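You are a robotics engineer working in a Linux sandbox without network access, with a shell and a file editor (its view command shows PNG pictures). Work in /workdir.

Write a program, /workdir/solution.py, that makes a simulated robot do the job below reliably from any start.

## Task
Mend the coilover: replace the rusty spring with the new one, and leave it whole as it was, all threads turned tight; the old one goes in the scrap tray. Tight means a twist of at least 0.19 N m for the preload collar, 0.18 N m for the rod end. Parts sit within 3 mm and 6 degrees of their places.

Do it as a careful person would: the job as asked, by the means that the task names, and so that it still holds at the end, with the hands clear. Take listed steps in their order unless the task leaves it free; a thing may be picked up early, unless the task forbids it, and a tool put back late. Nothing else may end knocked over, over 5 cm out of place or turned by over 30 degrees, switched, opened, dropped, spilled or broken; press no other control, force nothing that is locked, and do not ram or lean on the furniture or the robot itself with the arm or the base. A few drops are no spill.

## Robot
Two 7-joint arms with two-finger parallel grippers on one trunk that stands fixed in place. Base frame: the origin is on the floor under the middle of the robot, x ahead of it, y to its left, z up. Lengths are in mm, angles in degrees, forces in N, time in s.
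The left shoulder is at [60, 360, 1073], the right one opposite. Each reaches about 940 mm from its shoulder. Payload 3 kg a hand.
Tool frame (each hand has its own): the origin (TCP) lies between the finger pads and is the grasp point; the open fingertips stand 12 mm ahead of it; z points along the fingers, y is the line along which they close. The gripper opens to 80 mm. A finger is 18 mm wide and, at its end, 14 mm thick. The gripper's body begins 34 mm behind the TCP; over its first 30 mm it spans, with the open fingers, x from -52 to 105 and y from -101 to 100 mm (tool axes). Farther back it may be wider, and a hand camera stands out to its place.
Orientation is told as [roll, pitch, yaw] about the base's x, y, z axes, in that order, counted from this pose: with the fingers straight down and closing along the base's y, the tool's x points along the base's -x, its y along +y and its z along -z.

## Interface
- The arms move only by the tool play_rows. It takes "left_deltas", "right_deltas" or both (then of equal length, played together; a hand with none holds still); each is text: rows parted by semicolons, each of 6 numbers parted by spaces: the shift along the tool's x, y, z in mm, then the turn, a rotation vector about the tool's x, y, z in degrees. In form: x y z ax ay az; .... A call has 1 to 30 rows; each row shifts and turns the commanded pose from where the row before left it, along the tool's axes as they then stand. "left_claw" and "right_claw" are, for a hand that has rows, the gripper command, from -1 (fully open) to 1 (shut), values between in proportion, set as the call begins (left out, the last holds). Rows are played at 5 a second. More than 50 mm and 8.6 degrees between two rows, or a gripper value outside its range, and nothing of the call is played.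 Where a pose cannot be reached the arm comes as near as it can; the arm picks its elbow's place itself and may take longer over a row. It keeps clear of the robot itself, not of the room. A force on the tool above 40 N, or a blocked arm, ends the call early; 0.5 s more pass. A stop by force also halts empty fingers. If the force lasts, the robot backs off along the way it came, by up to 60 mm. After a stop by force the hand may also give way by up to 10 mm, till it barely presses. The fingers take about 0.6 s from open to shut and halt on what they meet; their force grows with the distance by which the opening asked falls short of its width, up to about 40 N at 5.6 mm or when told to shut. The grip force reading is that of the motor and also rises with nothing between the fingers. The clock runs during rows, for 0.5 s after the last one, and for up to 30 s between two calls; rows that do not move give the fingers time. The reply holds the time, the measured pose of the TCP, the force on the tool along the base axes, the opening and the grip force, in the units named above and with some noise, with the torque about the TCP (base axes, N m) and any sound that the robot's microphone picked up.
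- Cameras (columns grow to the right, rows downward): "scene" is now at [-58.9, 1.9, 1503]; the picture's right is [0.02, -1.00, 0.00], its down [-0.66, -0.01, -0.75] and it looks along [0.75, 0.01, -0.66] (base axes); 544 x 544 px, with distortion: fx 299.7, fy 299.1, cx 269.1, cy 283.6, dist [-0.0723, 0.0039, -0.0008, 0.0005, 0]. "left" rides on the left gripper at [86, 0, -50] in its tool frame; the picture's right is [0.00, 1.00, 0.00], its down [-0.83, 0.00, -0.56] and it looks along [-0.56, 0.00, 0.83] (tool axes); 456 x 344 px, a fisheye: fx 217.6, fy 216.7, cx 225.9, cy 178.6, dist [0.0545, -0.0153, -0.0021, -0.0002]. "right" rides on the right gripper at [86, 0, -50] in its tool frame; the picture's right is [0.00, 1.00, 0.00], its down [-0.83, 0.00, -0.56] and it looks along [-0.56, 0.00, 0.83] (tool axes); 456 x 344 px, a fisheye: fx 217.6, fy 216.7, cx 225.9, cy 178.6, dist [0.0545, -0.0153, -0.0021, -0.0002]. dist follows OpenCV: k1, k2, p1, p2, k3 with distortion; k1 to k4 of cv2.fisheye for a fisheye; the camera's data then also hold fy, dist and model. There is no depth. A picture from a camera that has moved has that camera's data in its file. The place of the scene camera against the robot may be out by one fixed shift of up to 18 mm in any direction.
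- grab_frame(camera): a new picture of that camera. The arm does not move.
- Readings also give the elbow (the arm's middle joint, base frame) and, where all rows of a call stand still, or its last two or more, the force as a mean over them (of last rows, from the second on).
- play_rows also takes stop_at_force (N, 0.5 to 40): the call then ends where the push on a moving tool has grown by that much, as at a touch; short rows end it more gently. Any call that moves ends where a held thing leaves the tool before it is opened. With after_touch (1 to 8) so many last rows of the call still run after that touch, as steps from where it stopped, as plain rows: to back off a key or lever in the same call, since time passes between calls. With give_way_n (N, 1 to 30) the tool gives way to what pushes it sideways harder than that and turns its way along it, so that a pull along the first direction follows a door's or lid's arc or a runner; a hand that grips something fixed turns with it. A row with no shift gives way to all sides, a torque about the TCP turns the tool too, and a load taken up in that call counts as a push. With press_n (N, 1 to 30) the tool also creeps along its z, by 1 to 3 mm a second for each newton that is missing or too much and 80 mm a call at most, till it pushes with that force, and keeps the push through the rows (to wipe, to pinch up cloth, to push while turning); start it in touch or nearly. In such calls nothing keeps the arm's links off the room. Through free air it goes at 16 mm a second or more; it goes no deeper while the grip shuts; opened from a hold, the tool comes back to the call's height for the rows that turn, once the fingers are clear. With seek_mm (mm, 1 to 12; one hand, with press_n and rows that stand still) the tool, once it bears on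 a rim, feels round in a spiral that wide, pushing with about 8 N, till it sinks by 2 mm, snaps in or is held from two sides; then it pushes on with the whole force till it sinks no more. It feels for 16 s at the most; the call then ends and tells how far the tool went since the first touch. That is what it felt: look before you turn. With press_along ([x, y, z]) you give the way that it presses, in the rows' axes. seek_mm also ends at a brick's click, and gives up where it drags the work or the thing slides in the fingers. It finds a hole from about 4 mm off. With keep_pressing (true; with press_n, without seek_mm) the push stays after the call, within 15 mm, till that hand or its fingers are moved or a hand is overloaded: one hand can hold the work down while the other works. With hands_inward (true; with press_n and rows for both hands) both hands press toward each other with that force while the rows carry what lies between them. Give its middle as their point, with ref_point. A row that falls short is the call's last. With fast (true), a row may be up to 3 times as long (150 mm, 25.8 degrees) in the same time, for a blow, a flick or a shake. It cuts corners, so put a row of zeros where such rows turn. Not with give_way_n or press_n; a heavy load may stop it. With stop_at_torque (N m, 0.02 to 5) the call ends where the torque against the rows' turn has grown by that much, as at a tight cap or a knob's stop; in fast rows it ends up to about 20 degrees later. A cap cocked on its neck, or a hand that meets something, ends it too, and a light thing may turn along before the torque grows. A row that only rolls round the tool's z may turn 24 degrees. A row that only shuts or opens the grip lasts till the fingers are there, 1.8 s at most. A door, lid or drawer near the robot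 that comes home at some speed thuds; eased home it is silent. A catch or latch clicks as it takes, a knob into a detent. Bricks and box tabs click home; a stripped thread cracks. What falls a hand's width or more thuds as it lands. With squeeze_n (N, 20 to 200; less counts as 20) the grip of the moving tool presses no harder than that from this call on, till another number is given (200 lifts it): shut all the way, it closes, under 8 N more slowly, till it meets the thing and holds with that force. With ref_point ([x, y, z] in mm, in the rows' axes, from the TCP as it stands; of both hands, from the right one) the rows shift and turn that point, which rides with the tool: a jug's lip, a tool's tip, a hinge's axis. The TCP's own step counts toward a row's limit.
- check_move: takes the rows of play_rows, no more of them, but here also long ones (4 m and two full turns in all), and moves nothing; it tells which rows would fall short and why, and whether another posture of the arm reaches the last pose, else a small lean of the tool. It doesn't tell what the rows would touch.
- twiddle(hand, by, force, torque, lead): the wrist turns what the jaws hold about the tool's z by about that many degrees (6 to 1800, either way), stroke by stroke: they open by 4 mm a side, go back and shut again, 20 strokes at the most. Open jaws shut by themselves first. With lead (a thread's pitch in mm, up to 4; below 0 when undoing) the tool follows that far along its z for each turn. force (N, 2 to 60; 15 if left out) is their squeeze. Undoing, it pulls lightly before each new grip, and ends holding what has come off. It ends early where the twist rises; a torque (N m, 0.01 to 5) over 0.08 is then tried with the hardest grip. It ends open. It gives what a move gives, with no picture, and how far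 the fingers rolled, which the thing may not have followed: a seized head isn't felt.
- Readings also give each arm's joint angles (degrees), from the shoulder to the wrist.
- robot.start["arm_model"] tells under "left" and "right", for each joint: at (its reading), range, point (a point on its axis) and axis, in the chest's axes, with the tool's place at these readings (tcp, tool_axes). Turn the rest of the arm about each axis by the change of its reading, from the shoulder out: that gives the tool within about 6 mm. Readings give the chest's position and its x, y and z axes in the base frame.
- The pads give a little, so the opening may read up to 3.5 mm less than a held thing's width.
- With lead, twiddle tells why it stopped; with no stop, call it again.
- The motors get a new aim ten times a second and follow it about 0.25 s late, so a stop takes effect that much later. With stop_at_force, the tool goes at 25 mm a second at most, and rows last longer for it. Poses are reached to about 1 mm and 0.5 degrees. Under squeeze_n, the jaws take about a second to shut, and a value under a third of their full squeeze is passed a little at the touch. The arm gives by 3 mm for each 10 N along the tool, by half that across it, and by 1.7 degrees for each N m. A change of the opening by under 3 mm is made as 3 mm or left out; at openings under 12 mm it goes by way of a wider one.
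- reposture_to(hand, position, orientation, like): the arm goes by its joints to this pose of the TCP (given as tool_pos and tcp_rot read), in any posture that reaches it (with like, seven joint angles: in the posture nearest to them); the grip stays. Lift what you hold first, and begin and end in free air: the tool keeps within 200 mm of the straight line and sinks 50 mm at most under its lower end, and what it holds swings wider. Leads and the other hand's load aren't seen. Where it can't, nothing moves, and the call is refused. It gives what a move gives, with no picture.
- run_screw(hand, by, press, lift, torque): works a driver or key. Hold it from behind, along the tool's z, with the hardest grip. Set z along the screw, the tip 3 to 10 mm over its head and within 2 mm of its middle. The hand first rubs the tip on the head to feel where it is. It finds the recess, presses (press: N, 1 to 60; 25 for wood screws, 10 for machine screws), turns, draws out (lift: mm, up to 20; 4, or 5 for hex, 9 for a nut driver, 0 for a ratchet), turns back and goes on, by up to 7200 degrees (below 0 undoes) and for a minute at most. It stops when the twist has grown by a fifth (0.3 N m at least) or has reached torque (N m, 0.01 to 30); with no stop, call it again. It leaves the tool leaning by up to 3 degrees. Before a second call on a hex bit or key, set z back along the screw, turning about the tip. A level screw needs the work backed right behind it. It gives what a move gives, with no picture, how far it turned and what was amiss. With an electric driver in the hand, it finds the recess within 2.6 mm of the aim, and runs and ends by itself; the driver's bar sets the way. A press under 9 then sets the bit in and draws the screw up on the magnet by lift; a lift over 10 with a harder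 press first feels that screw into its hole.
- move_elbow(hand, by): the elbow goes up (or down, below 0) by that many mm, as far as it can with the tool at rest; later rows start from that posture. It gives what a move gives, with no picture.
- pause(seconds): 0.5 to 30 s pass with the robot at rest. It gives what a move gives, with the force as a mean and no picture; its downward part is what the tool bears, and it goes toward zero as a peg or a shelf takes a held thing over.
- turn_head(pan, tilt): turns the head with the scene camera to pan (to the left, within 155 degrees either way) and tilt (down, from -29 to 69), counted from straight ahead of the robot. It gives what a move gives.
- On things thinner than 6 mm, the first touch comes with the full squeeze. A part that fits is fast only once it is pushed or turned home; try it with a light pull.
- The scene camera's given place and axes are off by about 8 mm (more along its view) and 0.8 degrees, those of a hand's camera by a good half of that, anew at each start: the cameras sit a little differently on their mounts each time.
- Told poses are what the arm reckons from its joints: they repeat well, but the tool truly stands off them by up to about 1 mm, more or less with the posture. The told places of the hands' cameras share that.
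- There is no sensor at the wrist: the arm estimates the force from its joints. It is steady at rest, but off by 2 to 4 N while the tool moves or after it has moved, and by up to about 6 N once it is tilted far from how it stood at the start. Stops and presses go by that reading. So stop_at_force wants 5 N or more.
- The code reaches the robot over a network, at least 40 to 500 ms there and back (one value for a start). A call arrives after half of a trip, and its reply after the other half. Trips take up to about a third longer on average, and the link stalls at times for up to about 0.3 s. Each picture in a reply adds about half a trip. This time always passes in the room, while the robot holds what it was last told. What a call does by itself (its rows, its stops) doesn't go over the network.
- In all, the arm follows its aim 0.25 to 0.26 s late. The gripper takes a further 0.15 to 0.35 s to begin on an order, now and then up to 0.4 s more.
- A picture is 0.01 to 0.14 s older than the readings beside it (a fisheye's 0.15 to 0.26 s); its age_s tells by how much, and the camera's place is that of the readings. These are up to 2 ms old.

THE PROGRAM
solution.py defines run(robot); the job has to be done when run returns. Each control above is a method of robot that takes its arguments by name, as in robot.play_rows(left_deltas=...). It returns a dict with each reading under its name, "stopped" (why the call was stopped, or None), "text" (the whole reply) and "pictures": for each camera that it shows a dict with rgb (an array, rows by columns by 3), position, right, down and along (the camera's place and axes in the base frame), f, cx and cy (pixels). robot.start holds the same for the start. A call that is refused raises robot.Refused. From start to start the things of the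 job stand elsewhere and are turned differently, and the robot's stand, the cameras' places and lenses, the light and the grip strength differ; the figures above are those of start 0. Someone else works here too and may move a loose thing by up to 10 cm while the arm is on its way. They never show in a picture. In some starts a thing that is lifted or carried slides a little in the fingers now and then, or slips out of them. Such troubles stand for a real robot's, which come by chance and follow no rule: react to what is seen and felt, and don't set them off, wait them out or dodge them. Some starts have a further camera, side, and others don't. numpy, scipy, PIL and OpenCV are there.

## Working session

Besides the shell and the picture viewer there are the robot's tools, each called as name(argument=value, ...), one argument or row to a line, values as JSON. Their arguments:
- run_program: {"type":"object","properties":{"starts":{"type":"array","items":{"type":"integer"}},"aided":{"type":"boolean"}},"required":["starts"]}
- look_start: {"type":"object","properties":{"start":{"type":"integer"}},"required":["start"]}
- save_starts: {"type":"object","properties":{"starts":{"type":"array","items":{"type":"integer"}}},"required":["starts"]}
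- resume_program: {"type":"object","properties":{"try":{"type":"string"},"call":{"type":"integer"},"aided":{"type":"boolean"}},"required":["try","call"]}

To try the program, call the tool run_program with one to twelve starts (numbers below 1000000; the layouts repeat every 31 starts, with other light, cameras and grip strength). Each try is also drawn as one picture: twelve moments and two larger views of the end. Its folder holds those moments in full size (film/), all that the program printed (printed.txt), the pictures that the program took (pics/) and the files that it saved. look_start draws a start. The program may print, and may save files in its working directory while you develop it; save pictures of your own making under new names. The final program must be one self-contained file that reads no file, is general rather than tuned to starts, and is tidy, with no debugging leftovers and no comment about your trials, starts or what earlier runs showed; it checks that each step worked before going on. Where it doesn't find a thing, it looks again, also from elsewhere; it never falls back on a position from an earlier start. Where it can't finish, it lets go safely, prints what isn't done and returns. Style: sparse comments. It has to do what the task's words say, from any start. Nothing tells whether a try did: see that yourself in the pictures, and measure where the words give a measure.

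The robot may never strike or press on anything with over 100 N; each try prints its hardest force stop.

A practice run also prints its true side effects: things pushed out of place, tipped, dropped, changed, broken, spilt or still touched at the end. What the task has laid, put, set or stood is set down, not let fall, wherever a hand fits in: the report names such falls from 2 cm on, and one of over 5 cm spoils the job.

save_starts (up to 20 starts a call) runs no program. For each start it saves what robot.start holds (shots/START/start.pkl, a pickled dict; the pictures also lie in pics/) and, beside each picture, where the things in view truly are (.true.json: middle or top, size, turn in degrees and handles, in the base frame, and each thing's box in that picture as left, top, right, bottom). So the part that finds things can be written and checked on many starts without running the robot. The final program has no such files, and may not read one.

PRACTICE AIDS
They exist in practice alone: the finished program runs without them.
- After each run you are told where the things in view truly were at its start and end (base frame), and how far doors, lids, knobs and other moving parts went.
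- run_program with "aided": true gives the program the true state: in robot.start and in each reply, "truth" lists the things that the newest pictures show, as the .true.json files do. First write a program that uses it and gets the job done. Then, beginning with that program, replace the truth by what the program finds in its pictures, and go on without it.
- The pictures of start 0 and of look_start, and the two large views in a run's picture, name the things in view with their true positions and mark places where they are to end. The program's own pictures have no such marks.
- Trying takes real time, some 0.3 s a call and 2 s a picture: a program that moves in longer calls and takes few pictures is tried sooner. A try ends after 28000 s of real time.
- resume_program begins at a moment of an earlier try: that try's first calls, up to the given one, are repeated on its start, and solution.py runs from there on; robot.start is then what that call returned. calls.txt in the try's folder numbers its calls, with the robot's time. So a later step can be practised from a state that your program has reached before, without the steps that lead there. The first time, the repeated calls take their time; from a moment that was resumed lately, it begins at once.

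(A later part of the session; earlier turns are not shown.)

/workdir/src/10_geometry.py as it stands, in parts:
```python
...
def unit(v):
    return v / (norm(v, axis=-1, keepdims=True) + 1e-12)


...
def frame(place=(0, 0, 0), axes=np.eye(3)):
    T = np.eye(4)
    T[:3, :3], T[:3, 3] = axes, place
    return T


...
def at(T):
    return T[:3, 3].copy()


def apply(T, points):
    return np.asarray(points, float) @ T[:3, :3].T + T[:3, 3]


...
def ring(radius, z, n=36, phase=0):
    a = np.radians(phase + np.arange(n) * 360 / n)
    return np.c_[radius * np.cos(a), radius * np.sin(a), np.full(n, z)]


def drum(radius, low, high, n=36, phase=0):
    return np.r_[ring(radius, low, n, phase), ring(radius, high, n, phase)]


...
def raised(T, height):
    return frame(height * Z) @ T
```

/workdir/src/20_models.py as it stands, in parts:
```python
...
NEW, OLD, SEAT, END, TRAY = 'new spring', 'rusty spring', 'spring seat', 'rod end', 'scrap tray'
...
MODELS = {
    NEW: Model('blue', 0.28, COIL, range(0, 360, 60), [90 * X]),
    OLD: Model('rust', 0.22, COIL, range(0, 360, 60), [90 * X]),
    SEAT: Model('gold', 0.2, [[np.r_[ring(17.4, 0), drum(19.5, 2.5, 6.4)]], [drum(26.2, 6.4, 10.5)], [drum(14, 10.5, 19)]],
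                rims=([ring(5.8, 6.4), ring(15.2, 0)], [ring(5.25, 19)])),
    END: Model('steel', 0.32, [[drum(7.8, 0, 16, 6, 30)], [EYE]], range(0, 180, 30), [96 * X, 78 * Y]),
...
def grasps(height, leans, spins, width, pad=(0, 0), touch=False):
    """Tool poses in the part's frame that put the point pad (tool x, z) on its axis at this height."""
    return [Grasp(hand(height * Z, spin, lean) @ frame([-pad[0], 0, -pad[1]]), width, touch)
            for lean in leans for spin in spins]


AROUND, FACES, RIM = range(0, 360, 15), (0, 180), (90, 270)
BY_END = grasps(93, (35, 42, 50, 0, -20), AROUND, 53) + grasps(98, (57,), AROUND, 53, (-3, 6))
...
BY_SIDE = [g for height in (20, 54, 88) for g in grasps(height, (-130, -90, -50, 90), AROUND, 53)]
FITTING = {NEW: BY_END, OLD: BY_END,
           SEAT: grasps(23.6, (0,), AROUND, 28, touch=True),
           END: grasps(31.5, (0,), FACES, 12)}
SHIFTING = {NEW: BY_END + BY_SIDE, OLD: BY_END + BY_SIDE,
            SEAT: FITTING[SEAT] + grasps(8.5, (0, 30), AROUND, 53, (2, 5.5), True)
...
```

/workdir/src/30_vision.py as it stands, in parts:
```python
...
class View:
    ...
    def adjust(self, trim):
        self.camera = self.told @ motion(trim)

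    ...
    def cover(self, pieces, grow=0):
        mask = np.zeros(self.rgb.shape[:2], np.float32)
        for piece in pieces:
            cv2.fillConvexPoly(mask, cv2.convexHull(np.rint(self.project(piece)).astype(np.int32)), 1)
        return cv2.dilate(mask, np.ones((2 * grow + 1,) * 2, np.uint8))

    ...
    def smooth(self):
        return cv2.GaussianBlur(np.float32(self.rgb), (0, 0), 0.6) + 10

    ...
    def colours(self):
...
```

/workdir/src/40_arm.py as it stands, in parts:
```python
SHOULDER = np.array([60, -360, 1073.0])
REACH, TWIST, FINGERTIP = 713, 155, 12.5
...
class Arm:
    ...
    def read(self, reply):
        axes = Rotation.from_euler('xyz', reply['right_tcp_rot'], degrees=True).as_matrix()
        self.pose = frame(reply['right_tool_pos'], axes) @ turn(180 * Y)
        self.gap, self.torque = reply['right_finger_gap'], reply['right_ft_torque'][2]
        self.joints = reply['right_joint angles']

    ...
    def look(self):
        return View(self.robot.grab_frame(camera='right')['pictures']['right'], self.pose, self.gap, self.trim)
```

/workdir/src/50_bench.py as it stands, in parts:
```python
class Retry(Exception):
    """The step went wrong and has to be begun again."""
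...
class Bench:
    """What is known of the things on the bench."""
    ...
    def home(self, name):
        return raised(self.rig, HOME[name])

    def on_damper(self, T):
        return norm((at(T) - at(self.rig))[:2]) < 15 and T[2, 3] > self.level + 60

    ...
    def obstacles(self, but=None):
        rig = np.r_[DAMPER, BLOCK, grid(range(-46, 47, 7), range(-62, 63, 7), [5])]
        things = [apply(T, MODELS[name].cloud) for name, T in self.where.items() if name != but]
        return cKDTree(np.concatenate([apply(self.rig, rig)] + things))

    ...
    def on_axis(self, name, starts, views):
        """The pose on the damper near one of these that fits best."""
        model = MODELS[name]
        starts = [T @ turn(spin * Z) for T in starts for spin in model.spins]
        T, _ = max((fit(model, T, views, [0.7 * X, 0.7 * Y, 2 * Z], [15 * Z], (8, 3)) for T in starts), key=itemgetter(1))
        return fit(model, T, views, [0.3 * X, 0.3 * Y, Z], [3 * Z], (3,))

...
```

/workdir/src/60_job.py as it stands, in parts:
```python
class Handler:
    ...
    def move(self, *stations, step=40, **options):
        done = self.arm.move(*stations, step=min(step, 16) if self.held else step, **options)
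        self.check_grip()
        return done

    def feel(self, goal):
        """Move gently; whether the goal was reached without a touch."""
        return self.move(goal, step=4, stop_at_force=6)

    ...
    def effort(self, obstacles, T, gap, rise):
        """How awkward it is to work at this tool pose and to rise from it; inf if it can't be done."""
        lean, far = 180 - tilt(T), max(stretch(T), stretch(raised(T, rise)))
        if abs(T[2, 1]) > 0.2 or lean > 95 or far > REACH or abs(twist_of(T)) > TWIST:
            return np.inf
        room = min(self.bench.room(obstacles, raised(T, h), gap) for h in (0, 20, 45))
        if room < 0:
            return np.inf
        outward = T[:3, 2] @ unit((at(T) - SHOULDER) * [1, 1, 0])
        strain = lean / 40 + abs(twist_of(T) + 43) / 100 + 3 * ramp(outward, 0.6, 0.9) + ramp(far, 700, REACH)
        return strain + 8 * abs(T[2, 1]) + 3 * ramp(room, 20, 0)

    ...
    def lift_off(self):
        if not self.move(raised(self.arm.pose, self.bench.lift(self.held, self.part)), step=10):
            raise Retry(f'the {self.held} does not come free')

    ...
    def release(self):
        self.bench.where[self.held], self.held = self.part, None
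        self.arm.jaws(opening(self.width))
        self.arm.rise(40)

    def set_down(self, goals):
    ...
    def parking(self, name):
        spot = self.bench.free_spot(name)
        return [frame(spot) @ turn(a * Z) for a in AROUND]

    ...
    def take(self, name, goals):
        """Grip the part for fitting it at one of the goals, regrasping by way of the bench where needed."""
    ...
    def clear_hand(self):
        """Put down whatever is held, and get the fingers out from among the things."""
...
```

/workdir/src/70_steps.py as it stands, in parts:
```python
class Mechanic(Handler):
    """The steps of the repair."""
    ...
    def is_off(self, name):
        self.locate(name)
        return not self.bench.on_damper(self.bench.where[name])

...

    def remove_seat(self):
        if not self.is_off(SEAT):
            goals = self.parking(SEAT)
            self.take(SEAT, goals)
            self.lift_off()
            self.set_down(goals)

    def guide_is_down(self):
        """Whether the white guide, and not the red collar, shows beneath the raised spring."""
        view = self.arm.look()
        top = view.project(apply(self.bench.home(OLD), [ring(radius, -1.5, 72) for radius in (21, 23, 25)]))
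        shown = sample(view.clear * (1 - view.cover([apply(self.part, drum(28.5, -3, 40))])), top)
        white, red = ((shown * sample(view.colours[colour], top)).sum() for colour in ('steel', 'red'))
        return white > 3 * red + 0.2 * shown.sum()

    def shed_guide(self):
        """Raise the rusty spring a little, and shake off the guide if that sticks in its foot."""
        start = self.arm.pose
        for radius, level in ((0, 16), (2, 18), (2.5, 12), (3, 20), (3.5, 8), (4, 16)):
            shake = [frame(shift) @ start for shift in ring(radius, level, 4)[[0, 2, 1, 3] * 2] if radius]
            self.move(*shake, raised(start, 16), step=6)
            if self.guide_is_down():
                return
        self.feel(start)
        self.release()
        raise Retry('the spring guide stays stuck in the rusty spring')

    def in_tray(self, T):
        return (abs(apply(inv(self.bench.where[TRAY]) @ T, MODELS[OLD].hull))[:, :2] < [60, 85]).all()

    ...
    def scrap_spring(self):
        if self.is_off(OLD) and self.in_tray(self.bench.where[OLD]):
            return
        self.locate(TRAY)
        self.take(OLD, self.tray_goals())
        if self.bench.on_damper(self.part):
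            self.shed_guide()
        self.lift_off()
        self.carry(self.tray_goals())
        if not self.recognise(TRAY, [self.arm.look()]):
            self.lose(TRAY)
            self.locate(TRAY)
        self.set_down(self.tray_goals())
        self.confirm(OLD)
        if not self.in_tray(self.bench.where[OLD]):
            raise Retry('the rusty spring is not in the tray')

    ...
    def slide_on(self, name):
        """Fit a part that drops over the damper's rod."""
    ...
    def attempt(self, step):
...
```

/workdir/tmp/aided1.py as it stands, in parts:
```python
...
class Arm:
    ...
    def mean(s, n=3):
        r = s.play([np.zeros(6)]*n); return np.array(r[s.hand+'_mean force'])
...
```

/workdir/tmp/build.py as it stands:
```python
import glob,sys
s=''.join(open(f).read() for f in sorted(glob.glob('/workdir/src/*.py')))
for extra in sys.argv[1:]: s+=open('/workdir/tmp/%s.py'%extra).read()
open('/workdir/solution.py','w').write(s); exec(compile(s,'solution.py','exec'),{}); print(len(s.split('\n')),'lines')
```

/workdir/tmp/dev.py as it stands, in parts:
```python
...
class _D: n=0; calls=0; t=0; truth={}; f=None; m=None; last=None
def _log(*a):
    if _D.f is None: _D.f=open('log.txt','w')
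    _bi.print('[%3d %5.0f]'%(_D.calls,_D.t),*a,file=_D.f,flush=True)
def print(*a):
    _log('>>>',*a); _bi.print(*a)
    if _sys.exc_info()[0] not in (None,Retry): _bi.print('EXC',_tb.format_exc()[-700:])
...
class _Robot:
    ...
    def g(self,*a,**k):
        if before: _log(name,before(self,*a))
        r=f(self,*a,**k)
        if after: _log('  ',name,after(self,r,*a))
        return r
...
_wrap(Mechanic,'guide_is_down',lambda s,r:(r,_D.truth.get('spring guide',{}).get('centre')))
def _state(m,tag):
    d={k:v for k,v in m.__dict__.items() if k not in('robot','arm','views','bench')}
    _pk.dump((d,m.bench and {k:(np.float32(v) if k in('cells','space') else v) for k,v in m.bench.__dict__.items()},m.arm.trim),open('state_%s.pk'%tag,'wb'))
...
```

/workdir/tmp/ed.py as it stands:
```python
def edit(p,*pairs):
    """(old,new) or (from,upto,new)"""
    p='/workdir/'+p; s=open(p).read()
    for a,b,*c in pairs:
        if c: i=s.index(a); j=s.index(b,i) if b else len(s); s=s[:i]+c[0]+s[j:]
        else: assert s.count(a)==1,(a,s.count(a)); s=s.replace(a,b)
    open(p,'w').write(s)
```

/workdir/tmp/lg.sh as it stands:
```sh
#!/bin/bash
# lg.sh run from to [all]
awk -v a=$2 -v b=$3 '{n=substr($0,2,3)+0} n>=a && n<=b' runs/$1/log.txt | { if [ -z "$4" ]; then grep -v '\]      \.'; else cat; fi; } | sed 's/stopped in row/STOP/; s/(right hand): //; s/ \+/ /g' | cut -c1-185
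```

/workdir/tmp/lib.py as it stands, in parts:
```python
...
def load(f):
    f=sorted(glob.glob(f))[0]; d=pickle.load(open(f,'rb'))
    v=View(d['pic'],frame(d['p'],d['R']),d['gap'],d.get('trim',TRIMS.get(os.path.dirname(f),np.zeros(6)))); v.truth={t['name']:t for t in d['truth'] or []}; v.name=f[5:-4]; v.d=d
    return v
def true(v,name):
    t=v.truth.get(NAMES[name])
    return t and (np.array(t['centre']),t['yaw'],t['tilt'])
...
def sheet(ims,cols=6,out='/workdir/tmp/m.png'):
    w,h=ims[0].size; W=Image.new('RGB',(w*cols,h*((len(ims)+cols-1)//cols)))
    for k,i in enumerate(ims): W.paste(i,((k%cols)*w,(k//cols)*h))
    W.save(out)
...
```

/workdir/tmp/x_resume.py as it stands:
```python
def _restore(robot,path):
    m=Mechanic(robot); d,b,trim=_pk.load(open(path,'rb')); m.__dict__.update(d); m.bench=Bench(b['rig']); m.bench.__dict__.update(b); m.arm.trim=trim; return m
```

View /workdir/tmp/m.png

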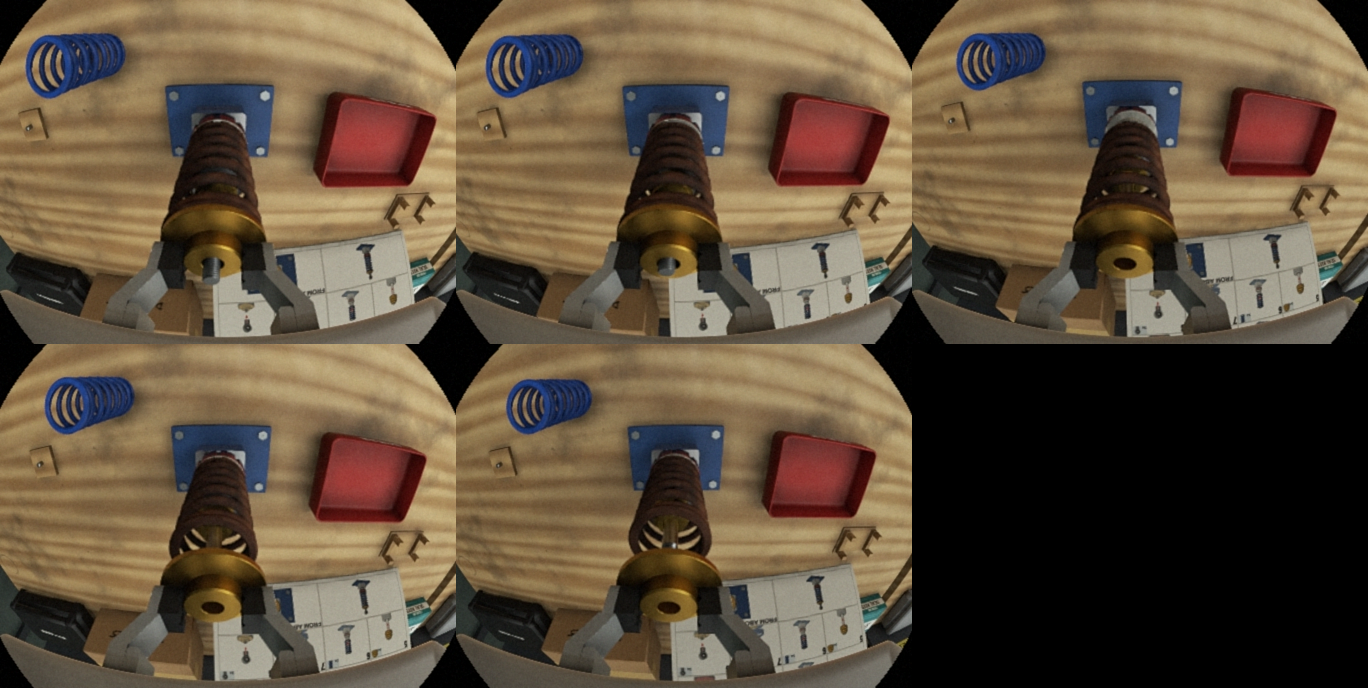

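```bash
cd /workdir; cat > tmp/t5.py <<'E'
exec(open('/workdir/tmp/lib.py').read())
for run,y in (('029_start13',-130),('030_start14',-180)):
    fs=sorted(glob.glob('runs/%s/*.pkl'%run)); vs=[load(f) for f in fs]
    trim=pickle.load(open('runs/028_start%s/state_095.pk'%run[-2:],'rb'))[2]
    for v in vs: v.adjust(trim)
    b=Bench(frame([808,y,739.7])); v0=vs[0]
    for v in vs[1:]:
        lift=v.tool[2,3]-v0.tool[2,3]
        m=v0.clear*v0.cover([apply(b.home(OLD),drum(30,60,104))])*(1-v0.cover([apply(b.home(SEAT),MODELS[SEAT].points)],2))
        ch=abs(v.colours['rust']-v0.colours['rust'])>0.6
        dl=abs(np.log(v.smooth.mean(2)/v0.smooth.mean(2)))>0.4
        A,qa=b.on_axis(OLD,[b.home(OLD)],[v]); B,qb=b.on_axis(OLD,[raised(b.home(OLD),lift)],[v])
        print(run,'lift %.0f'%lift,'true %.0f'%(true(v,OLD)[0][2]-872),'rust change %.3f light change %.3f'%((m*ch).sum()/m.sum(),(m*dl).sum()/m.sum()),'down q %.2f z %.1f'%(qa,A[2,3]-b.home(OLD)[2,3]),'up q %.2f z %.1f'%(qb,B[2,3]-b.home(OLD)[2,3]))
E
python3 tmp/t5.py
```

```text
029_start13 lift 4 true 5 rust change 0.052 light change 0.033 down q 0.19 z 2.6 up q 0.19 z 3.1
029_start13 lift 26 true 26 rust change 0.071 light change 0.044 down q 0.15 z 1.6 up q 0.21 z 26.8
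029_start13 lift 25 true 26 rust change 0.069 light change 0.058 down q 0.16 z 1.2 up q 0.21 z 24.5
029_start13 lift 25 true 25 rust change 0.061 light change 0.037 down q 0.14 z 0.3 up q 0.21 z 25.7
029_start13 lift 25 true 26 rust change 0.076 light change 0.046 down q 0.06 z 2.3 up q 0.13 z 25.9
029_start13 lift 25 true 0 rust change 0.313 light change 0.333 down q 0.16 z 0.0 up q 0.13 z 24.4
029_start13 lift 24 true 0 rust change 0.426 light change 0.423 down q 0.17 z 0.6 up q 0.13 z 24.7
029_start13 lift 26 true 0 rust change 0.380 light change 0.360 down q 0.19 z 0.4 up q 0.11 z 26.3
029_start13 lift 24 true 0 rust change 0.446 light change 0.477 down q 0.17 z 0.6 up q 0.13 z 26.4
029_start13 lift 26 true 0 rust change 0.409 light change 0.422 down q 0.20 z 0.4 up q 0.12 z 26.6
029_start13 lift 24 true 0 rust change 0.238 light change 0.223 down q 0.16 z 0.7 up q 0.13 z 26.8
029_start13 lift 35 true 0 rust change 0.272 light change 0.261 down q 0.20 z 0.4 up q 0.12 z 34.9
030_start14 lift 11 true 12 rust change 0.042 light change 0.025 down q 0.13 z 2.4 up q 0.20 z 13.7
030_start14 lift 10 true 11 rust change 0.043 light change 0.027 down q 0.12 z 0.7 up q 0.20 z 13.1
030_start14 lift 10 true 0 rust change 0.089 light change 0.091 down q 0.10 z -1.4 up q 0.11 z 12.0
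030_start14 lift 11 true 0 rust change 0.190 light change 0.160 down q 0.18 z 2.5 up q 0.14 z 7.3
030_start14 lift 24 true 0 rust change 0.164 light change 0.246 down q 0.20 z 2.3 up q 0.13 z 27.4
030_start14 lift 25 true 0 rust change 0.188 light change 0.272 down q 0.21 z 2.3 up q 0.13 z 28.2
030_start14 lift 25 true 0 rust change 0.162 light change 0.228 down q 0.22 z 2.2 up q 0.12 z 26.1
030_start14 lift 25 true 0 rust change 0.185 light change 0.307 down q 0.21 z 2.4 up q 0.13 z 28.0
```

```bash
cd /workdir; cat > tmp/t5.py <<'E'
exec(open('/workdir/tmp/lib.py').read())
ims=[]
for run,y in (('029_start13',-130),('030_start14',-180)):
    fs=sorted(glob.glob('runs/%s/*.pkl'%run)); vs=[load(f) for f in fs]
    trim=pickle.load(open('runs/028_start%s/state_095.pk'%run[-2:],'rb'))[2]
    for v in vs: v.adjust(trim)
    b=Bench(frame([808,y,739.7])); v0=vs[0]
    for k,v in enumerate(vs):
        lift=v.tool[2,3]-v0.tool[2,3]
        m=v0.clear*v0.cover([apply(b.home(OLD),drum(27,98,108))])*(1-v0.cover([apply(b.home(SEAT),MODELS[SEAT].points)],2))
        ch=abs(v.colours['rust']-v0.colours['rust'])>0.6
        dl=abs(np.log(v.smooth.mean(2)/v0.smooth.mean(2)))>0.4
        print(run,'lift %.0f'%lift,'true %.0f'%(true(v,OLD)[0][2]-872),'n %d rust %.2f change %.3f light change %.3f'%(m.sum(),(m*v.colours['rust']).sum()/m.sum(),(m*ch).sum()/m.sum(),(m*dl).sum()/m.sum()))
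        if (run[:3],k) in [('029',0),('029',2),('029',11),('029',12),('030',0),('030',2),('030',3),('030',4),('030',5),('030',8)]:
            im=v.rgb.copy(); im=np.uint8(255*(im/255)**0.7); im=cv2.resize(im[90:300,160:300],None,fx=2.5,fy=2.5,interpolation=cv2.INTER_CUBIC); mm=cv2.resize(m[90:300,160:300],None,fx=2.5,fy=2.5)
            cv2.drawContours(im,cv2.findContours(np.uint8(mm>.5),cv2.RETR_LIST,cv2.CHAIN_APPROX_NONE)[0],-1,(0,255,0),1); ims.append(Image.fromarray(im))
sheet(ims,5)
E
python3 tmp/t5.py
```

```text
029_start13 lift 0 true 0 n 1137 rust 0.66 change 0.000 light change 0.000
029_start13 lift 4 true 5 n 1137 rust 0.64 change 0.064 light change 0.040
029_start13 lift 26 true 26 n 1137 rust 0.63 change 0.077 light change 0.061
029_start13 lift 25 true 26 n 1137 rust 0.60 change 0.073 light change 0.092
029_start13 lift 25 true 25 n 1137 rust 0.66 change 0.082 light change 0.042
029_start13 lift 25 true 26 n 1137 rust 0.61 change 0.091 light change 0.062
029_start13 lift 25 true 0 n 1137 rust 0.19 change 0.510 light change 0.627
029_start13 lift 24 true 0 n 1137 rust 0.15 change 0.561 light change 0.643
029_start13 lift 26 true 0 n 1137 rust 0.20 change 0.528 light change 0.602
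029_start13 lift 24 true 0 n 1137 rust 0.17 change 0.582 light change 0.629
029_start13 lift 26 true 0 n 1137 rust 0.19 change 0.534 light change 0.573
029_start13 lift 24 true 0 n 1137 rust 0.20 change 0.498 light change 0.582
029_start13 lift 35 true 0 n 1137 rust 0.17 change 0.509 light change 0.634
030_start14 lift 0 true 0 n 1119 rust 0.60 change 0.000 light change 0.000
030_start14 lift 11 true 12 n 1119 rust 0.54 change 0.042 light change 0.054
030_start14 lift 10 true 11 n 1119 rust 0.58 change 0.046 light change 0.048
030_start14 lift 10 true 0 n 1119 rust 0.64 change 0.074 light change 0.099
030_start14 lift 11 true 0 n 1119 rust 0.81 change 0.373 light change 0.249
030_start14 lift 24 true 0 n 1119 rust 0.26 change 0.373 light change 0.607
030_start14 lift 25 true 0 n 1119 rust 0.27 change 0.394 light change 0.657
030_start14 lift 25 true 0 n 1119 rust 0.27 change 0.381 light change 0.618
030_start14 lift 25 true 0 n 1119 rust 0.28 change 0.374 light change 0.691
```

View /workdir/tmp/m.png

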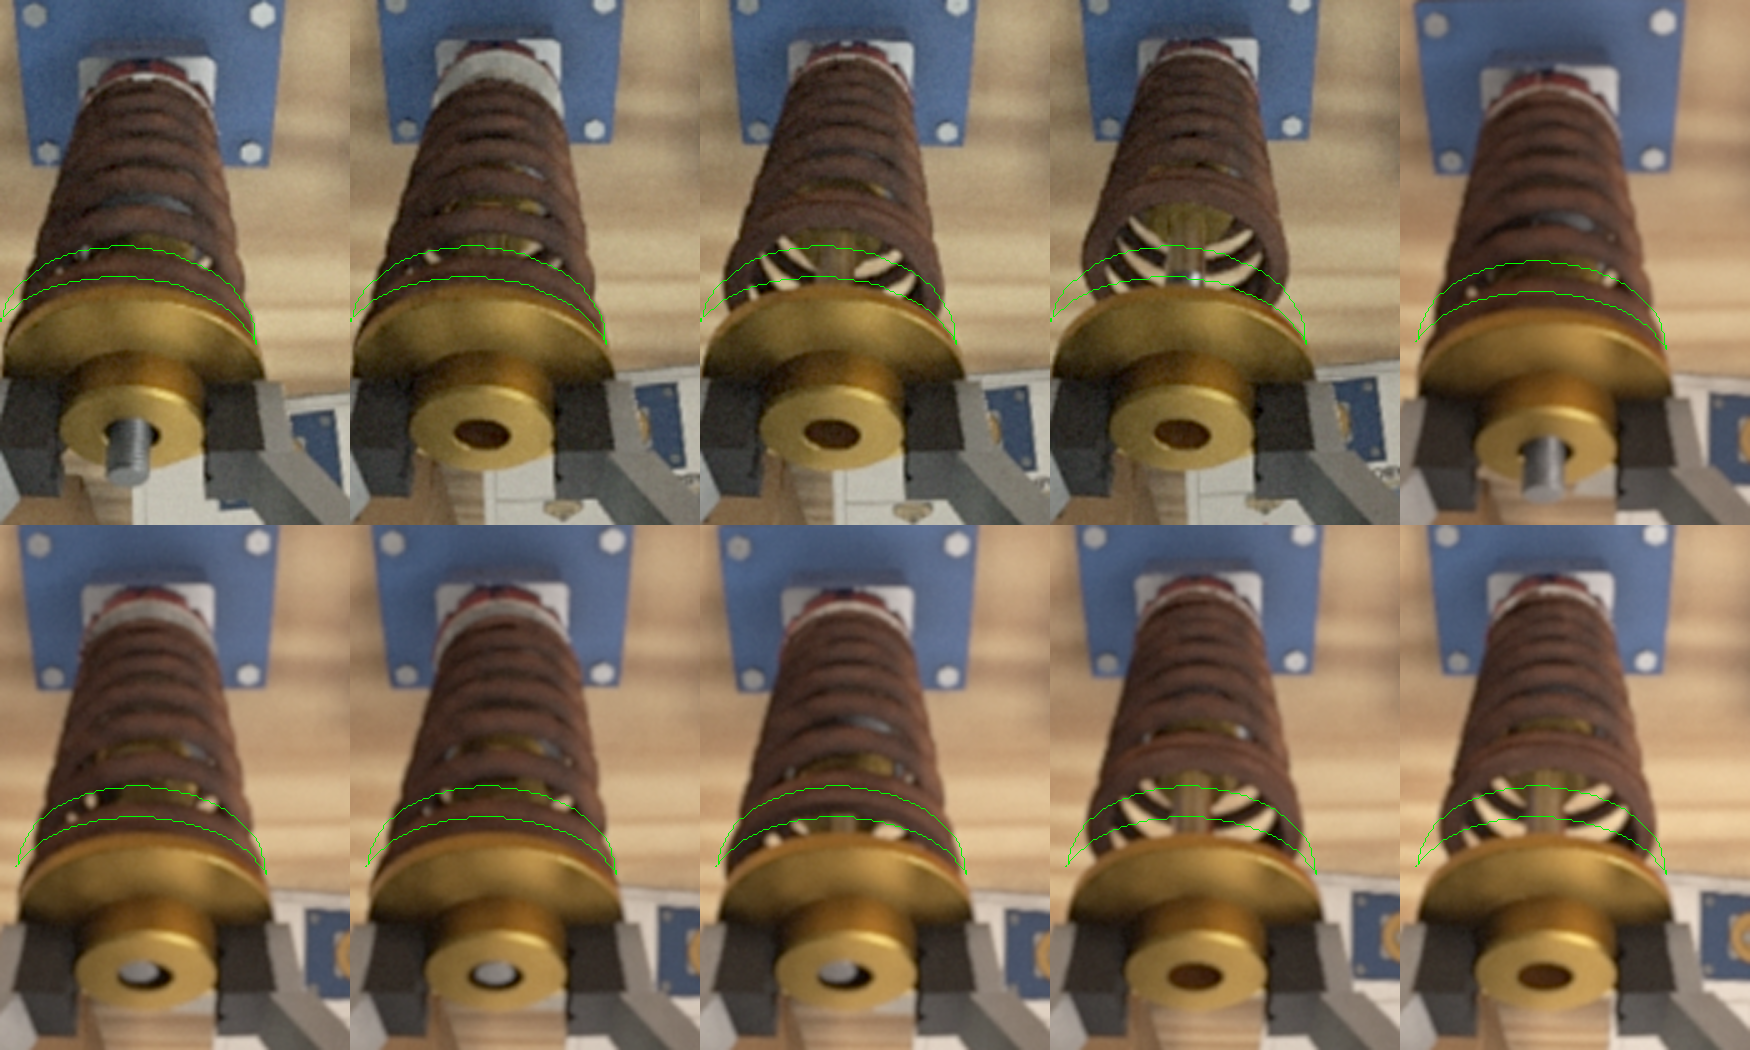

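```bash
cd /workdir; cat > tmp/e1.py <<'E'
exec(open('tmp/ed.py').read())
edit('src/70_steps.py',
("    def remove_seat(self):","    def guide_is_down(self):",'''    def shake_off(self, is_down, wiggles):
        """Raise the held part a little, and wiggle it for as long as the part below it comes along."""
        start = self.arm.pose
        for wiggle in [[8 * Z]] + wiggles:
            self.move(*[frame(shift) @ start for shift in wiggle], step=6)
            self.move(raised(start, 16), step=6)
            if is_down():
                return
        self.feel(start)
        self.release()
        raise Retry('two parts stay stuck together')

    def spring_is_down(self, before):
        """Whether the top coil, which lay against the held seat in the view before, has left it."""
        coil, seat = (before.cover([apply(before.tool @ self.hold, points)]) for points in (drum(26, -2, 6), MODELS[SEAT].points))
        change = abs(np.log(self.arm.look().smooth.mean(2) / before.smooth.mean(2))) > 0.4
        return np.average(change, weights=before.clear * coil * (1 - seat)) > 0.2

    def remove_seat(self):
        if self.is_off(SEAT):
            return
        goals = self.parking(SEAT)
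        self.take(SEAT, goals)
        if self.bench.on_damper(self.part):
            before, across = self.arm.look(), np.outer([1, -1, 1, -1, 0], self.arm.pose[:3, 1])
            self.shake_off(lambda: self.spring_is_down(before), [size * across + 11 * Z for size in (4, 5, 6, 8)])
        self.lift_off()
        self.set_down(goals)

'''),
("    def shed_guide(self):","    def in_tray(self",""),
("            self.shed_guide()\n","""            sizes = (2, 18), (2.5, 12), (3, 20), (3.5, 8), (4, 16)
            self.shake_off(self.guide_is_down, [ring(radius, level, 4)[[0, 2, 1, 3] * 2] for radius, level in sizes])
"""))
edit('tmp/dev.py',("def _state(m,tag):","""_sd=Mechanic.spring_is_down
def _spring_is_down(s,before):
    a=np.average
    def avg(*x,**k): r=a(*x,**k); _log('   band change %.2f'%r); return r
    np.average=avg
    try: r=_sd(s,before)
    finally: np.average=a
    _log('   spring_is_down',r,_D.truth.get('rusty spring',{}).get('centre')); return r
Mechanic.spring_is_down=_spring_is_down
def _state(m,tag):"""))
E
python3 tmp/e1.py; grep -n "shake_off\|shed_guide" src/*.py
cat > tmp/x_lab.py <<'E'

def _run(robot):
    y=robot.start['right_tool_pos']
    m=_restore(robot,'/workdir/runs/028_start%d/state_095.pk'%(13 if y[0]<634 else 14))
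    m.attempt(m.remove_seat) and m.attempt(m.scrap_spring)
E
python3 tmp/build.py dev x_resume x_lab
```

```text
src/70_steps.py:172:    def shake_off(self, is_down, wiggles):
src/70_steps.py:197:            self.shake_off(lambda: self.spring_is_down(before), [size * across + 11 * Z for size in (4, 5, 6, 8)])
src/70_steps.py:227:            self.shake_off(self.guide_is_down, [ring(radius, level, 4)[[0, 2, 1, 3] * 2] for radius, level in sizes])
1424 lines
```

resume_program(
  try="028_start13",
  call=95,
  aided=true,
)

```text
start 13: the program ran to its end; ended at 228 s after 52 calls; force stops 0; side effects: none; picture: runs/031_start13/film.png
truly, at the start (base frame, mm): damper middle [808.0, -130.0, 850.0], turned -90.0 degrees; spring guide middle [808.0, -130.0, 822.0], turned -89.0 degrees; bump stop middle [808.0, -130.0, 893.0], turned -90.0 degrees; spring middle [717.0, -266.0, 793.0], turned -101.0 degrees; top spring seat middle [808.0, -130.0, 929.0], turned -90.0 degrees; preload collar middle [808.0, -130.0, 810.0], turned -90.0 degrees; rod end middle [808.0, -130.0, 960.0], turned -90.0 degrees; rusty spring middle [808.0, -130.0, 872.0], turned -90.0 degrees; scrap top [822.0, 85.0, 744.0], turned -90.0 degrees
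truly, at the end (base frame, mm): damper middle [808.0, -130.0, 850.0], turned -88.0 degrees; spring guide middle [808.0, -130.0, 822.0], turned -87.0 degrees; bump stop middle [808.0, -130.0, 894.0], turned -89.0 degrees; spring middle [717.0, -266.0, 793.0], turned -101.0 degrees; top spring seat middle [620.0, 50.0, 749.0], turned -53.0 degrees; preload collar middle [808.0, -130.0, 810.0], turned -88.0 degrees; rod end middle [630.0, -90.0, 761.0], turned -150.0 degrees; rusty spring middle [812.0, 66.0, 797.0], turned -74.0 degrees; scrap top [822.0, 85.0, 744.0], turned -90.0 degrees; scrap tray middle [822.0, 85.0, 760.0], turned -90.0 degrees; damper rest middle [958.0, 243.0, 756.0], turned -90.0 degrees; leaflet middle [1142.0, 69.0, 873.0], turned -85.0 degrees
```

resume_program(
  try="028_start14",
  call=95,
  aided=true,
)

```text
start 14: the program ran to its end; ended at 303 s after 65 calls; force stops 0; side effects: none; picture: runs/032_start14/film.png
truly, at the start (base frame, mm): damper middle [808.0, -180.0, 850.0], turned -90.0 degrees; spring guide middle [808.0, -180.0, 822.0], turned -89.0 degrees; bump stop middle [808.0, -180.0, 893.0], turned -90.0 degrees; spring middle [815.0, -340.0, 793.0], turned -133.0 degrees; top spring seat middle [808.0, -180.0, 929.0], turned -90.0 degrees; preload collar middle [808.0, -180.0, 810.0], turned -90.0 degrees; rod end middle [808.0, -180.0, 960.0], turned -90.0 degrees; rusty spring middle [808.0, -180.0, 872.0], turned -90.0 degrees; scrap top [822.0, 35.0, 744.0], turned -90.0 degrees
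truly, at the end (base frame, mm): damper middle [808.0, -180.0, 850.0], turned -88.0 degrees; spring guide middle [807.0, -179.0, 823.0], turned -88.0 degrees; bump stop middle [808.0, -180.0, 894.0], turned -87.0 degrees; spring middle [815.0, -340.0, 793.0], turned -133.0 degrees; top spring seat middle [609.0, 51.0, 749.0], turned -44.0 degrees; preload collar middle [808.0, -180.0, 810.0], turned -88.0 degrees; rod end middle [638.0, -81.0, 761.0], turned -150.0 degrees; rusty spring middle [815.0, 12.0, 797.0], turned -165.0 degrees; scrap top [822.0, 35.0, 744.0], turned -90.0 degrees; scrap tray middle [822.0, 35.0, 760.0], turned -90.0 degrees; damper rest middle [958.0, 193.0, 756.0], turned -90.0 degrees; leaflet middle [1148.0, 57.0, 873.0], turned -101.0 degrees
```

```bash
cd /workdir; grep -h "band change\|_is_down" runs/031_start13/log.txt runs/032_start14/log.txt; echo; grep -n "=====\|>>>" runs/028_start6/log.txt | head -30; ls runs/028_start6/state*; cat tmp/t3.py
```

```text
[ 14   176]    look 005_spring_is_down
[ 14   176]    band change 0.43
[ 14   176]    spring_is_down True [808.0, -130.0, 872.0]
[ 37   209]    look 012_guide_is_down
[ 37   209]    guide_is_down (np.True_, [808.0, -130.0, 822.0])
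[ 15   215]    look 005_spring_is_down
[ 15   215]    band change 0.55
[ 15   215]    spring_is_down True [809.0, -179.0, 872.0]
[ 38   257]    look 012_guide_is_down
[ 38   257]    guide_is_down (np.False_, [808.0, -179.0, 838.0])
[ 41   262]    look 013_guide_is_down
[ 41   262]    guide_is_down (np.False_, [807.0, -179.0, 839.0])
[ 44   267]    look 014_guide_is_down
[ 44   267]    guide_is_down (np.False_, [808.0, -179.0, 838.0])
[ 47   273]    look 015_guide_is_down
[ 47   273]    guide_is_down (np.True_, [807.0, -179.0, 823.0])

1:[  0     0] =====STEP stow_left_arm
3:[  1     3] =====STEP survey
28:[ 26    51] =====STEP remove_end
107:[ 96   190] =====STEP remove_seat
139:[117   224] =====STEP scrap_spring
164:[135   255] >>> Held up: the rusty spring slipped out of the fingers.
211:[170   312] =====STEP <lambda>
217:[173   317] >>> Held up: the new spring is not where it was.
226:[181   329] >>> Held up: no grip on the new spring is within reach.
235:[189   342] >>> Held up: no grip on the new spring is within reach.
250:[203   368] >>> Held up: no grip on the new spring is within reach.
265:[217   395] >>> Held up: no grip on the new spring is within reach.
280:[231   421] >>> Held up: no grip on the new spring is within reach.
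295:[245   447] >>> Held up: no grip on the new spring is within reach.
329:[277   513] >>> Held up: the new spring is not where it was.
363:[309   577] >>> Held up: the new spring is not where it was.
402:[347   657] >>> Held up: no grip on the new spring is within reach.
441:[385   740] >>> Held up: no grip on the new spring is within reach.
504:[448   898] >>> Held up: the new spring is nowhere to be seen.
505:[448   898] =====STEP clear_hand
508:[450   904] =====STEP <lambda>
510:[452   908] >>> Not done: fit the new spring; refit the spring seat; refit and tighten the rod end.
runs/028_start6/state_000.pk
runs/028_start6/state_001.pk
runs/028_start6/state_026.pk
runs/028_start6/state_096.pk
runs/028_start6/state_117.pk
runs/028_start6/state_170.pk
runs/028_start6/state_448.pk
runs/028_start6/state_450.pk
exec(open('/workdir/tmp/lib.py').read())
d,bb,trim=pickle.load(open('runs/016_start2/state_158.pk','rb')); b=Bench(bb['rig']); b.__dict__.update(bb)
m=Mechanic.__new__(Mechanic); m.__dict__.update(d); m.bench=b
for k in (SEAT,NEW,END): b.where.pop(k,None)
def outward(T): return np.degrees(np.arctan2(T[:3,2]@unit((at(T)-SHOULDER)*[1,1,0]),-T[2,2]))
def plan(name,T,choices,goals):
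    obs=b.obstacles(name)
    rated=sorted([(m.effort(obs,T@g.pose,opening(g.width),40),i) for i,g in enumerate(choices)])
    for e,i in rated:
        if e==np.inf: break
        g=choices[i]; P=m.placings(name,inv(g.pose),opening(g.width),goals)
        if P: return '%.0f/%.0f>%.0f/%.0f'%(180-tilt(T@g.pose),outward(T@g.pose),180-tilt(P[0]@g.pose),outward(P[0]@g.pose))
name={'e':END,'n':NEW}[sys.argv[1]]
st=list(m.stagings(name)); print(at(st[0][0]))
fin=[b.home(name)@turn(a*Z) for a in AROUND]
for rest in MODELS[name].rests[1:]:
  for p in ([560,-300],[680,-320],[800,-320],[900,-300]):
    p=np.array(p+[b.level]); out=[]
    for h in range(0,360,45):
        T=frame(p)@turn((h+bearing(p-SHOULDER)-bearing(rest[:,2]))*Z)@rest
        r=plan(name,T,FITTING[name],fin); r=r and 'F'+r
        r=r or plan(name,T,SHIFTING[name],st[0])
        if not r: r=plan(name,T,SHIFTING[name],st[1]); r=r and 'S'
        out.append('%d:%s'%(h,r))
    print(round(tilt(rest)),p[:2],*out)
print('staged',[(round(wrap(bearing(T[:,2])-bearing(at(T)-SHOULDER))),plan(name,T,FITTING[name],fin) or plan(name,T,SHIFTING[name],st[0])) for T in st[1][::max(1,len(st[1])//4)]])
```

```bash
cd /workdir; cat > tmp/t5.py <<'E'
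exec(open('/workdir/tmp/lib.py').read())
for run,y in (('029_start13',-129),('030_start14',-179)):
    fs=sorted(glob.glob('runs/%s/*.pkl'%run)); vs=[load(f) for f in fs]
    trim=pickle.load(open('runs/028_start%s/state_095.pk'%run[-2:],'rb'))[2]
    for v in vs: v.adjust(trim)
    b=Bench(frame([808.5,y,739.7])); before=vs[0]; out=[]
    for v in vs:
        coil, seat = (before.cover([apply(b.home(SEAT), points)]) for points in (drum(26, -2, 6), MODELS[SEAT].points))
        change = abs(np.log(v.smooth.mean(2) / before.smooth.mean(2))) > 0.4
        out.append('%.0f/%.0f:%.2f'%(v.tool[2,3]-before.tool[2,3],true(v,OLD)[0][2]-872,np.average(change, weights=before.clear * coil * (1 - seat))))
    print(*out)
# reach of upright spring
d,bb,trim=pickle.load(open('runs/028_start6/state_170.pk','rb')); b=Bench(bb['rig']); b.__dict__.update(bb)
m=Mechanic.__new__(Mechanic); m.__dict__.update(d); m.bench=b; print(at(b.rig),{k:at(v) for k,v in b.where.items()})
obs=b.obstacles(NEW)
for lab,gs in [('93/50',grasps(93,(50,),AROUND,53)),('98/57',grasps(98,(57,),AROUND,53,(-3,6))),('102/57 -6,10',grasps(102,(57,),AROUND,53,(-6,10))),('102/50 -6,10',grasps(102,(50,),AROUND,53,(-6,10))),('102/64 -6,10',grasps(102,(64,),AROUND,53,(-6,10))),('102/72 -6,10',grasps(102,(72,),AROUND,53,(-6,10))),('105/57 tip',grasps(105,(57,),AROUND,53,(-10.7,16.2))),('105/64 tip',grasps(105,(64,),AROUND,53,(-10.7,16.2))),('88/90',grasps(88,(90,),AROUND,53))]:
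    best=0
    for r in range(860,990,2):
        T=frame(np.r_[SHOULDER[:2]+r*unit(np.array([917,74.])),b.level])
        if min(m.effort(obs,T@g.pose,80,40) for g in gs)<np.inf: best=r
    print(lab,best)
E
python3 tmp/t5.py; bash tmp/lg.sh 028_start6 170 203 all
```

```text
0/0:0.00 4/5:0.00 26/26:0.01 25/26:0.01 25/25:0.01 25/26:0.01 25/0:0.60 24/0:0.59 26/0:0.57 24/0:0.62 26/0:0.54 24/0:0.57 35/0:0.59
0/0:0.00 11/12:0.02 10/11:0.02 10/0:0.03 11/0:0.22 24/0:0.69 25/0:0.70 25/0:0.69 25/0:0.72
[ 808.43 -180.21  739.5 ] {'new spring': array([ 923.36, -319.31,  739.87]), 'scrap tray': array([825.8 ,  31.1 , 738.08]), 'rod end': array([630. , -90. , 739.5]), 'spring seat': array([ 690. , -350. ,  739.5]), 'rusty spring': array([814.69,  11.08, 741.14])}
93/50 906
98/57 914
102/57 -6,10 920
102/50 -6,10 920
102/64 -6,10 918
102/72 -6,10 918
105/57 tip 928
105/64 tip 926
88/90 0
[170 312] look 038_confirm
[170 312] match rusty spring q 0.22 [814.7 11.1 795.1] yaw -88 tilt 0 ERR [ 2.7 -0.9 -1.9] (yaw -75 tilt 0)
[170 312] =====STEP <lambda>
[172 317] . [923.2, -320.2, 873.1] [-0.1, -35.2, 8.2] F [2.2, 0.4, 0.1] Tz -0.29 gap 79.6 q [-13 64 23 64 -31 21 8]
[172 317] close_on new spring grasp [ 0. 0. 93.] lean 35 twist -37
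[173 317] look 039_confirm
[173 317] match new spring q 0.04 [ 927. -315.4 793.9] yaw 50 tilt 0 ERR [-50. -29.4 0.9] (yaw 39 tilt 0)
[173 317] on_bench new spring q 0.19 [ 996.2 -283.1 793.5] yaw -128 tilt 0 ERR [19.2 2.9 0.5] (yaw 39 tilt 0)
[173 317] >>> Held up: the new spring is not where it was.
[174 320] . [923.2, -320.2, 873.3] [-0.1, -35.2, 8.2] F [1.9, 0.5, 0.1] Tz -0.29 gap 79.6 q [-13 64 23 64 -31 21 8]
[175 322] . [922.8, -319.7, 902.9] [-0.1, -35.2, 8.2] F [0.7, 0.0, 0.4] Tz -0.21 gap 79.6 q [-14 61 24 66 -30 23 8]
[177 324] . [831.1, -322.7, 1000.7] [0.1, -8.1, 3.0] F [1.4, 0.3, -1.1] Tz -0.16 gap 79.6 q [-15 44 27 70 -21 62 9]
[178 324] look 040_locate
[180 329] . [840.9, -384.1, 998.8] [0.2, -7.8, 72.6] F [-0.3, 0.7, 1.0] Tz 0.08 gap 79.6 q [-23 56 39 54 -25 77 -66]
[181 329] look 041_locate
[181 329] on_bench new spring q 0.65 [ 977.6 -285.8 793.6] yaw 58 tilt 0 ERR [0.6 0.2 0.6] (yaw 39 tilt 0)
[181 329] free_spot [620. 50. 739.5]
[181 329] >>> Held up: no grip on the new spring is within reach.
[182 332] . [840.9, -384.2, 999.1] [0.2, -7.8, 72.6] F [-0.3, 0.6, 0.9] Tz 0.07 gap 79.6 q [-23 56 39 54 -25 77 -66]
[183 334] . [841.1, -384.4, 1029.6] [0.2, -7.8, 72.6] F [0.3, 0.8, 0.5] Tz -0.12 gap 79.6 q [-22 55 39 49 -24 81 -67]
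[185 338] . [830.4, -291.5, 999.0] [0.1, -8.1, 5.1] F [2.0, 1.4, 0.7] Tz -0.01 gap 79.6 q [-14 44 29 70 -22 62 10]
[186 338] look 042_locate
[188 342] . [841.4, -353.3, 999.9] [0.2, -7.9, 74.9] F [0.3, 0.4, -0.3] Tz -0.06 gap 79.6 q [-21 55 39 53 -24 77 -67]
[189 342] look 043_locate
[189 342] on_bench new spring q 0.66 [ 977.1 -286.1 793.9] yaw 58 tilt 0 ERR [ 0.1 -0.1 0.9] (yaw 39 tilt 0)
[189 342] free_spot [620. 50. 739.5]
[189 342] >>> Held up: no grip on the new spring is within reach.
[190 346] . [841.4, -353.3, 1000.1] [0.2, -7.9, 74.9] F [0.3, 0.6, -0.3] Tz -0.06 gap 79.6 q [-21 55 39 53 -24 77 -67]
[191 348] . [841.5, -353.2, 1030.1] [0.2, -7.9, 74.9] F [0.9, -0.3, -0.9] Tz -0.13 gap 79.6 q [-19 55 38 49 -24 81 -67]
[193 351] . [830.7, -292.4, 1000.0] [0.0, -8.1, 5.0] F [2.2, -0.5, 0.0] Tz -0.12 gap 79.6 q [-14 44 28 70 -22 62 10]
[194 351] look 044_locate
[196 355] . [840.3, -352.8, 1000.0] [-0.1, -8.2, 75.1] F [0.4, 0.5, 0.3] Tz 0.04 gap 79.6 q [-22 56 41 55 -26 76 -66]
[197 355] look 045_locate
[197 355] on_bench new spring q 0.18 [1006.3 -282.1 765.7] yaw -82 tilt 90 ERR [ 29.3 3.9 -27.3] (yaw 39 tilt 0)
[199 362] . [591.3, -253.9, 999.3] [-0.2, -7.8, 11.1] F [2.0, 1.3, 0.6] Tz -0.13 gap 79.6 q [-33 1 45 131 -1 40 1]
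[200 362] look 046_locate
[200 362] on_bench new spring q 0.17 [ 998.7 -261. 765.1] yaw 140 tilt 88 ERR [ 21.7 25. -27.9] (yaw 39 tilt 0)
[202 368] . [647.9, -308.3, 1000.3] [-0.1, -8.1, 81.3] F [0.4, -1.1, 0.4] Tz -0.11 gap 79.6 q [-43 16 49 116 -5 51 -74]
[203 368] look 047_locate
[203 368] on_bench new spring q 0.45 [ 972.4 -286.5 792.8] yaw -52 tilt 0 ERR [-4.6 -0.5 -0.2] (yaw 39 tilt 0)
[203 368] free_spot [620. 50. 739.5]
[203 368] >>> Held up: no grip on the new spring is within reach.
```

```bash
cd /workdir; python3 - <<'E'
import glob,json,numpy as np
for k in range(16):
    fs=glob.glob('shots/%d/pics/*scene*.true.json'%k)
    if not fs: continue
    t=json.load(open(fs[0])); t=t if isinstance(t,list) else t.get('things',t)
    d={x['name']:x for x in t}
    s=d.get('spring'); r=d.get('damper')
    c=np.array(s.get('centre') or s.get('middle')) if s else None
    print(k, c, None if c is None else round(np.hypot(c[0]-60,c[1]+360)), (r.get('centre') or r.get('middle')) if r else None)
E
```

```text
0 [ 689. -189.  793.] 652 [808.0, -130.0, 850.0]
1 [ 676. -203.  793.] 636 [808.0, -130.0, 850.0]
2 [ 652. -166.  793.] 623 [808.0, -130.0, 850.0]
3 [ 680. -213.  793.] 637 [808.0, -130.0, 850.0]
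4 [703. -33. 793.] 721 [808.0, -130.0, 850.0]
5 [688. -59. 793.] 696 [808.0, -130.0, 850.0]
6 [ 922. -318.  793.] 863 [808.0, -180.0, 850.0]
7 [ 916. -349.  793.] 856 [808.0, -230.0, 850.0]
8 [ 766. -353.  793.] 706 [808.0, -180.0, 850.0]
9 [ 638. -201.  793.] 599 [808.0, -130.0, 850.0]
10 [ 827. -311.  793.] 769 [808.0, -130.0, 850.0]
11 [ 840. -296.  793.] 783 [808.0, -130.0, 850.0]
12 [ 697. -188.  793.] 660 [808.0, -130.0, 850.0]
13 [ 717. -266.  793.] 664 [808.0, -130.0, 850.0]
14 [ 815. -340.  793.] 755 [808.0, -180.0, 850.0]
15 [ 962. -377.  793.] 902 [808.0, -230.0, 850.0]
```

```bash
cd /workdir; cat > tmp/e1.py <<'E'
exec(open('tmp/ed.py').read())
edit('src/20_models.py',
("FITTING = {NEW: BY_END,","BY_TIP = grasps(105, (50, 57), AROUND, 53, (-9.5, 14.5))\nFITTING = {NEW: BY_END,"),
("SHIFTING = {NEW: BY_END + BY_SIDE, OLD: BY_END + BY_SIDE,","SHIFTING = {NEW: BY_END + BY_SIDE + BY_TIP, OLD: BY_END + BY_SIDE,"))
edit('src/60_job.py',("lean > 95 or far > REACH or","lean > 95 or far > REACH + 3 or"))
E
grep -q BY_TIP src/20_models.py || python3 tmp/e1.py
cat > tmp/x_lab.py <<'E'

def _run(robot):
    m=_restore(robot,'/workdir/runs/028_start6/state_170.pk')
    for k in range(4):
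        try:
            if k: m.clear_hand()
            m.slide_on(NEW); break
        except Retry as e: print(e)
E
python3 tmp/build.py dev x_resume x_lab
```

```text
1428 lines
```

resume_program(
  try="028_start6",
  call=175,
  aided=true,
)

```text
start 6: the program ran to its end; ended at 423 s after 54 calls; force stops 0; side effects: none; picture: runs/033_start6/film.png
truly, at the start (base frame, mm): damper middle [808.0, -180.0, 850.0], turned -90.0 degrees; bump stop middle [808.0, -180.0, 893.0], turned -90.0 degrees; spring middle [922.0, -318.0, 793.0], turned 36.0 degrees; top spring seat middle [808.0, -180.0, 929.0], turned -90.0 degrees; preload collar middle [808.0, -180.0, 810.0], turned -90.0 degrees; rod end middle [808.0, -180.0, 960.0], turned -90.0 degrees; rusty spring middle [808.0, -180.0, 872.0], turned -90.0 degrees; scrap top [822.0, 35.0, 744.0], turned -90.0 degrees
truly, at the end (base frame, mm): damper middle [808.0, -180.0, 850.0], turned -88.0 degrees; spring guide middle [809.0, -180.0, 822.0], turned -89.0 degrees; bump stop middle [808.0, -180.0, 894.0], turned -88.0 degrees; spring middle [809.0, -180.0, 872.0], turned -6.0 degrees; top spring seat middle [690.0, -350.0, 749.0], turned -93.0 degrees; preload collar middle [808.0, -180.0, 810.0], turned -88.0 degrees; rod end middle [629.0, -91.0, 761.0], turned -150.0 degrees; rusty spring middle [812.0, 12.0, 797.0], turned -75.0 degrees; scrap top [822.0, 35.0, 744.0], turned -90.0 degrees; scrap tray middle [822.0, 35.0, 760.0], turned -90.0 degrees; peg board middle [793.0, -470.0, 749.0], turned -90.0 degrees; leaflet middle [1140.0, 83.0, 873.0], turned -97.0 degrees
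the new spring is not where it was
```

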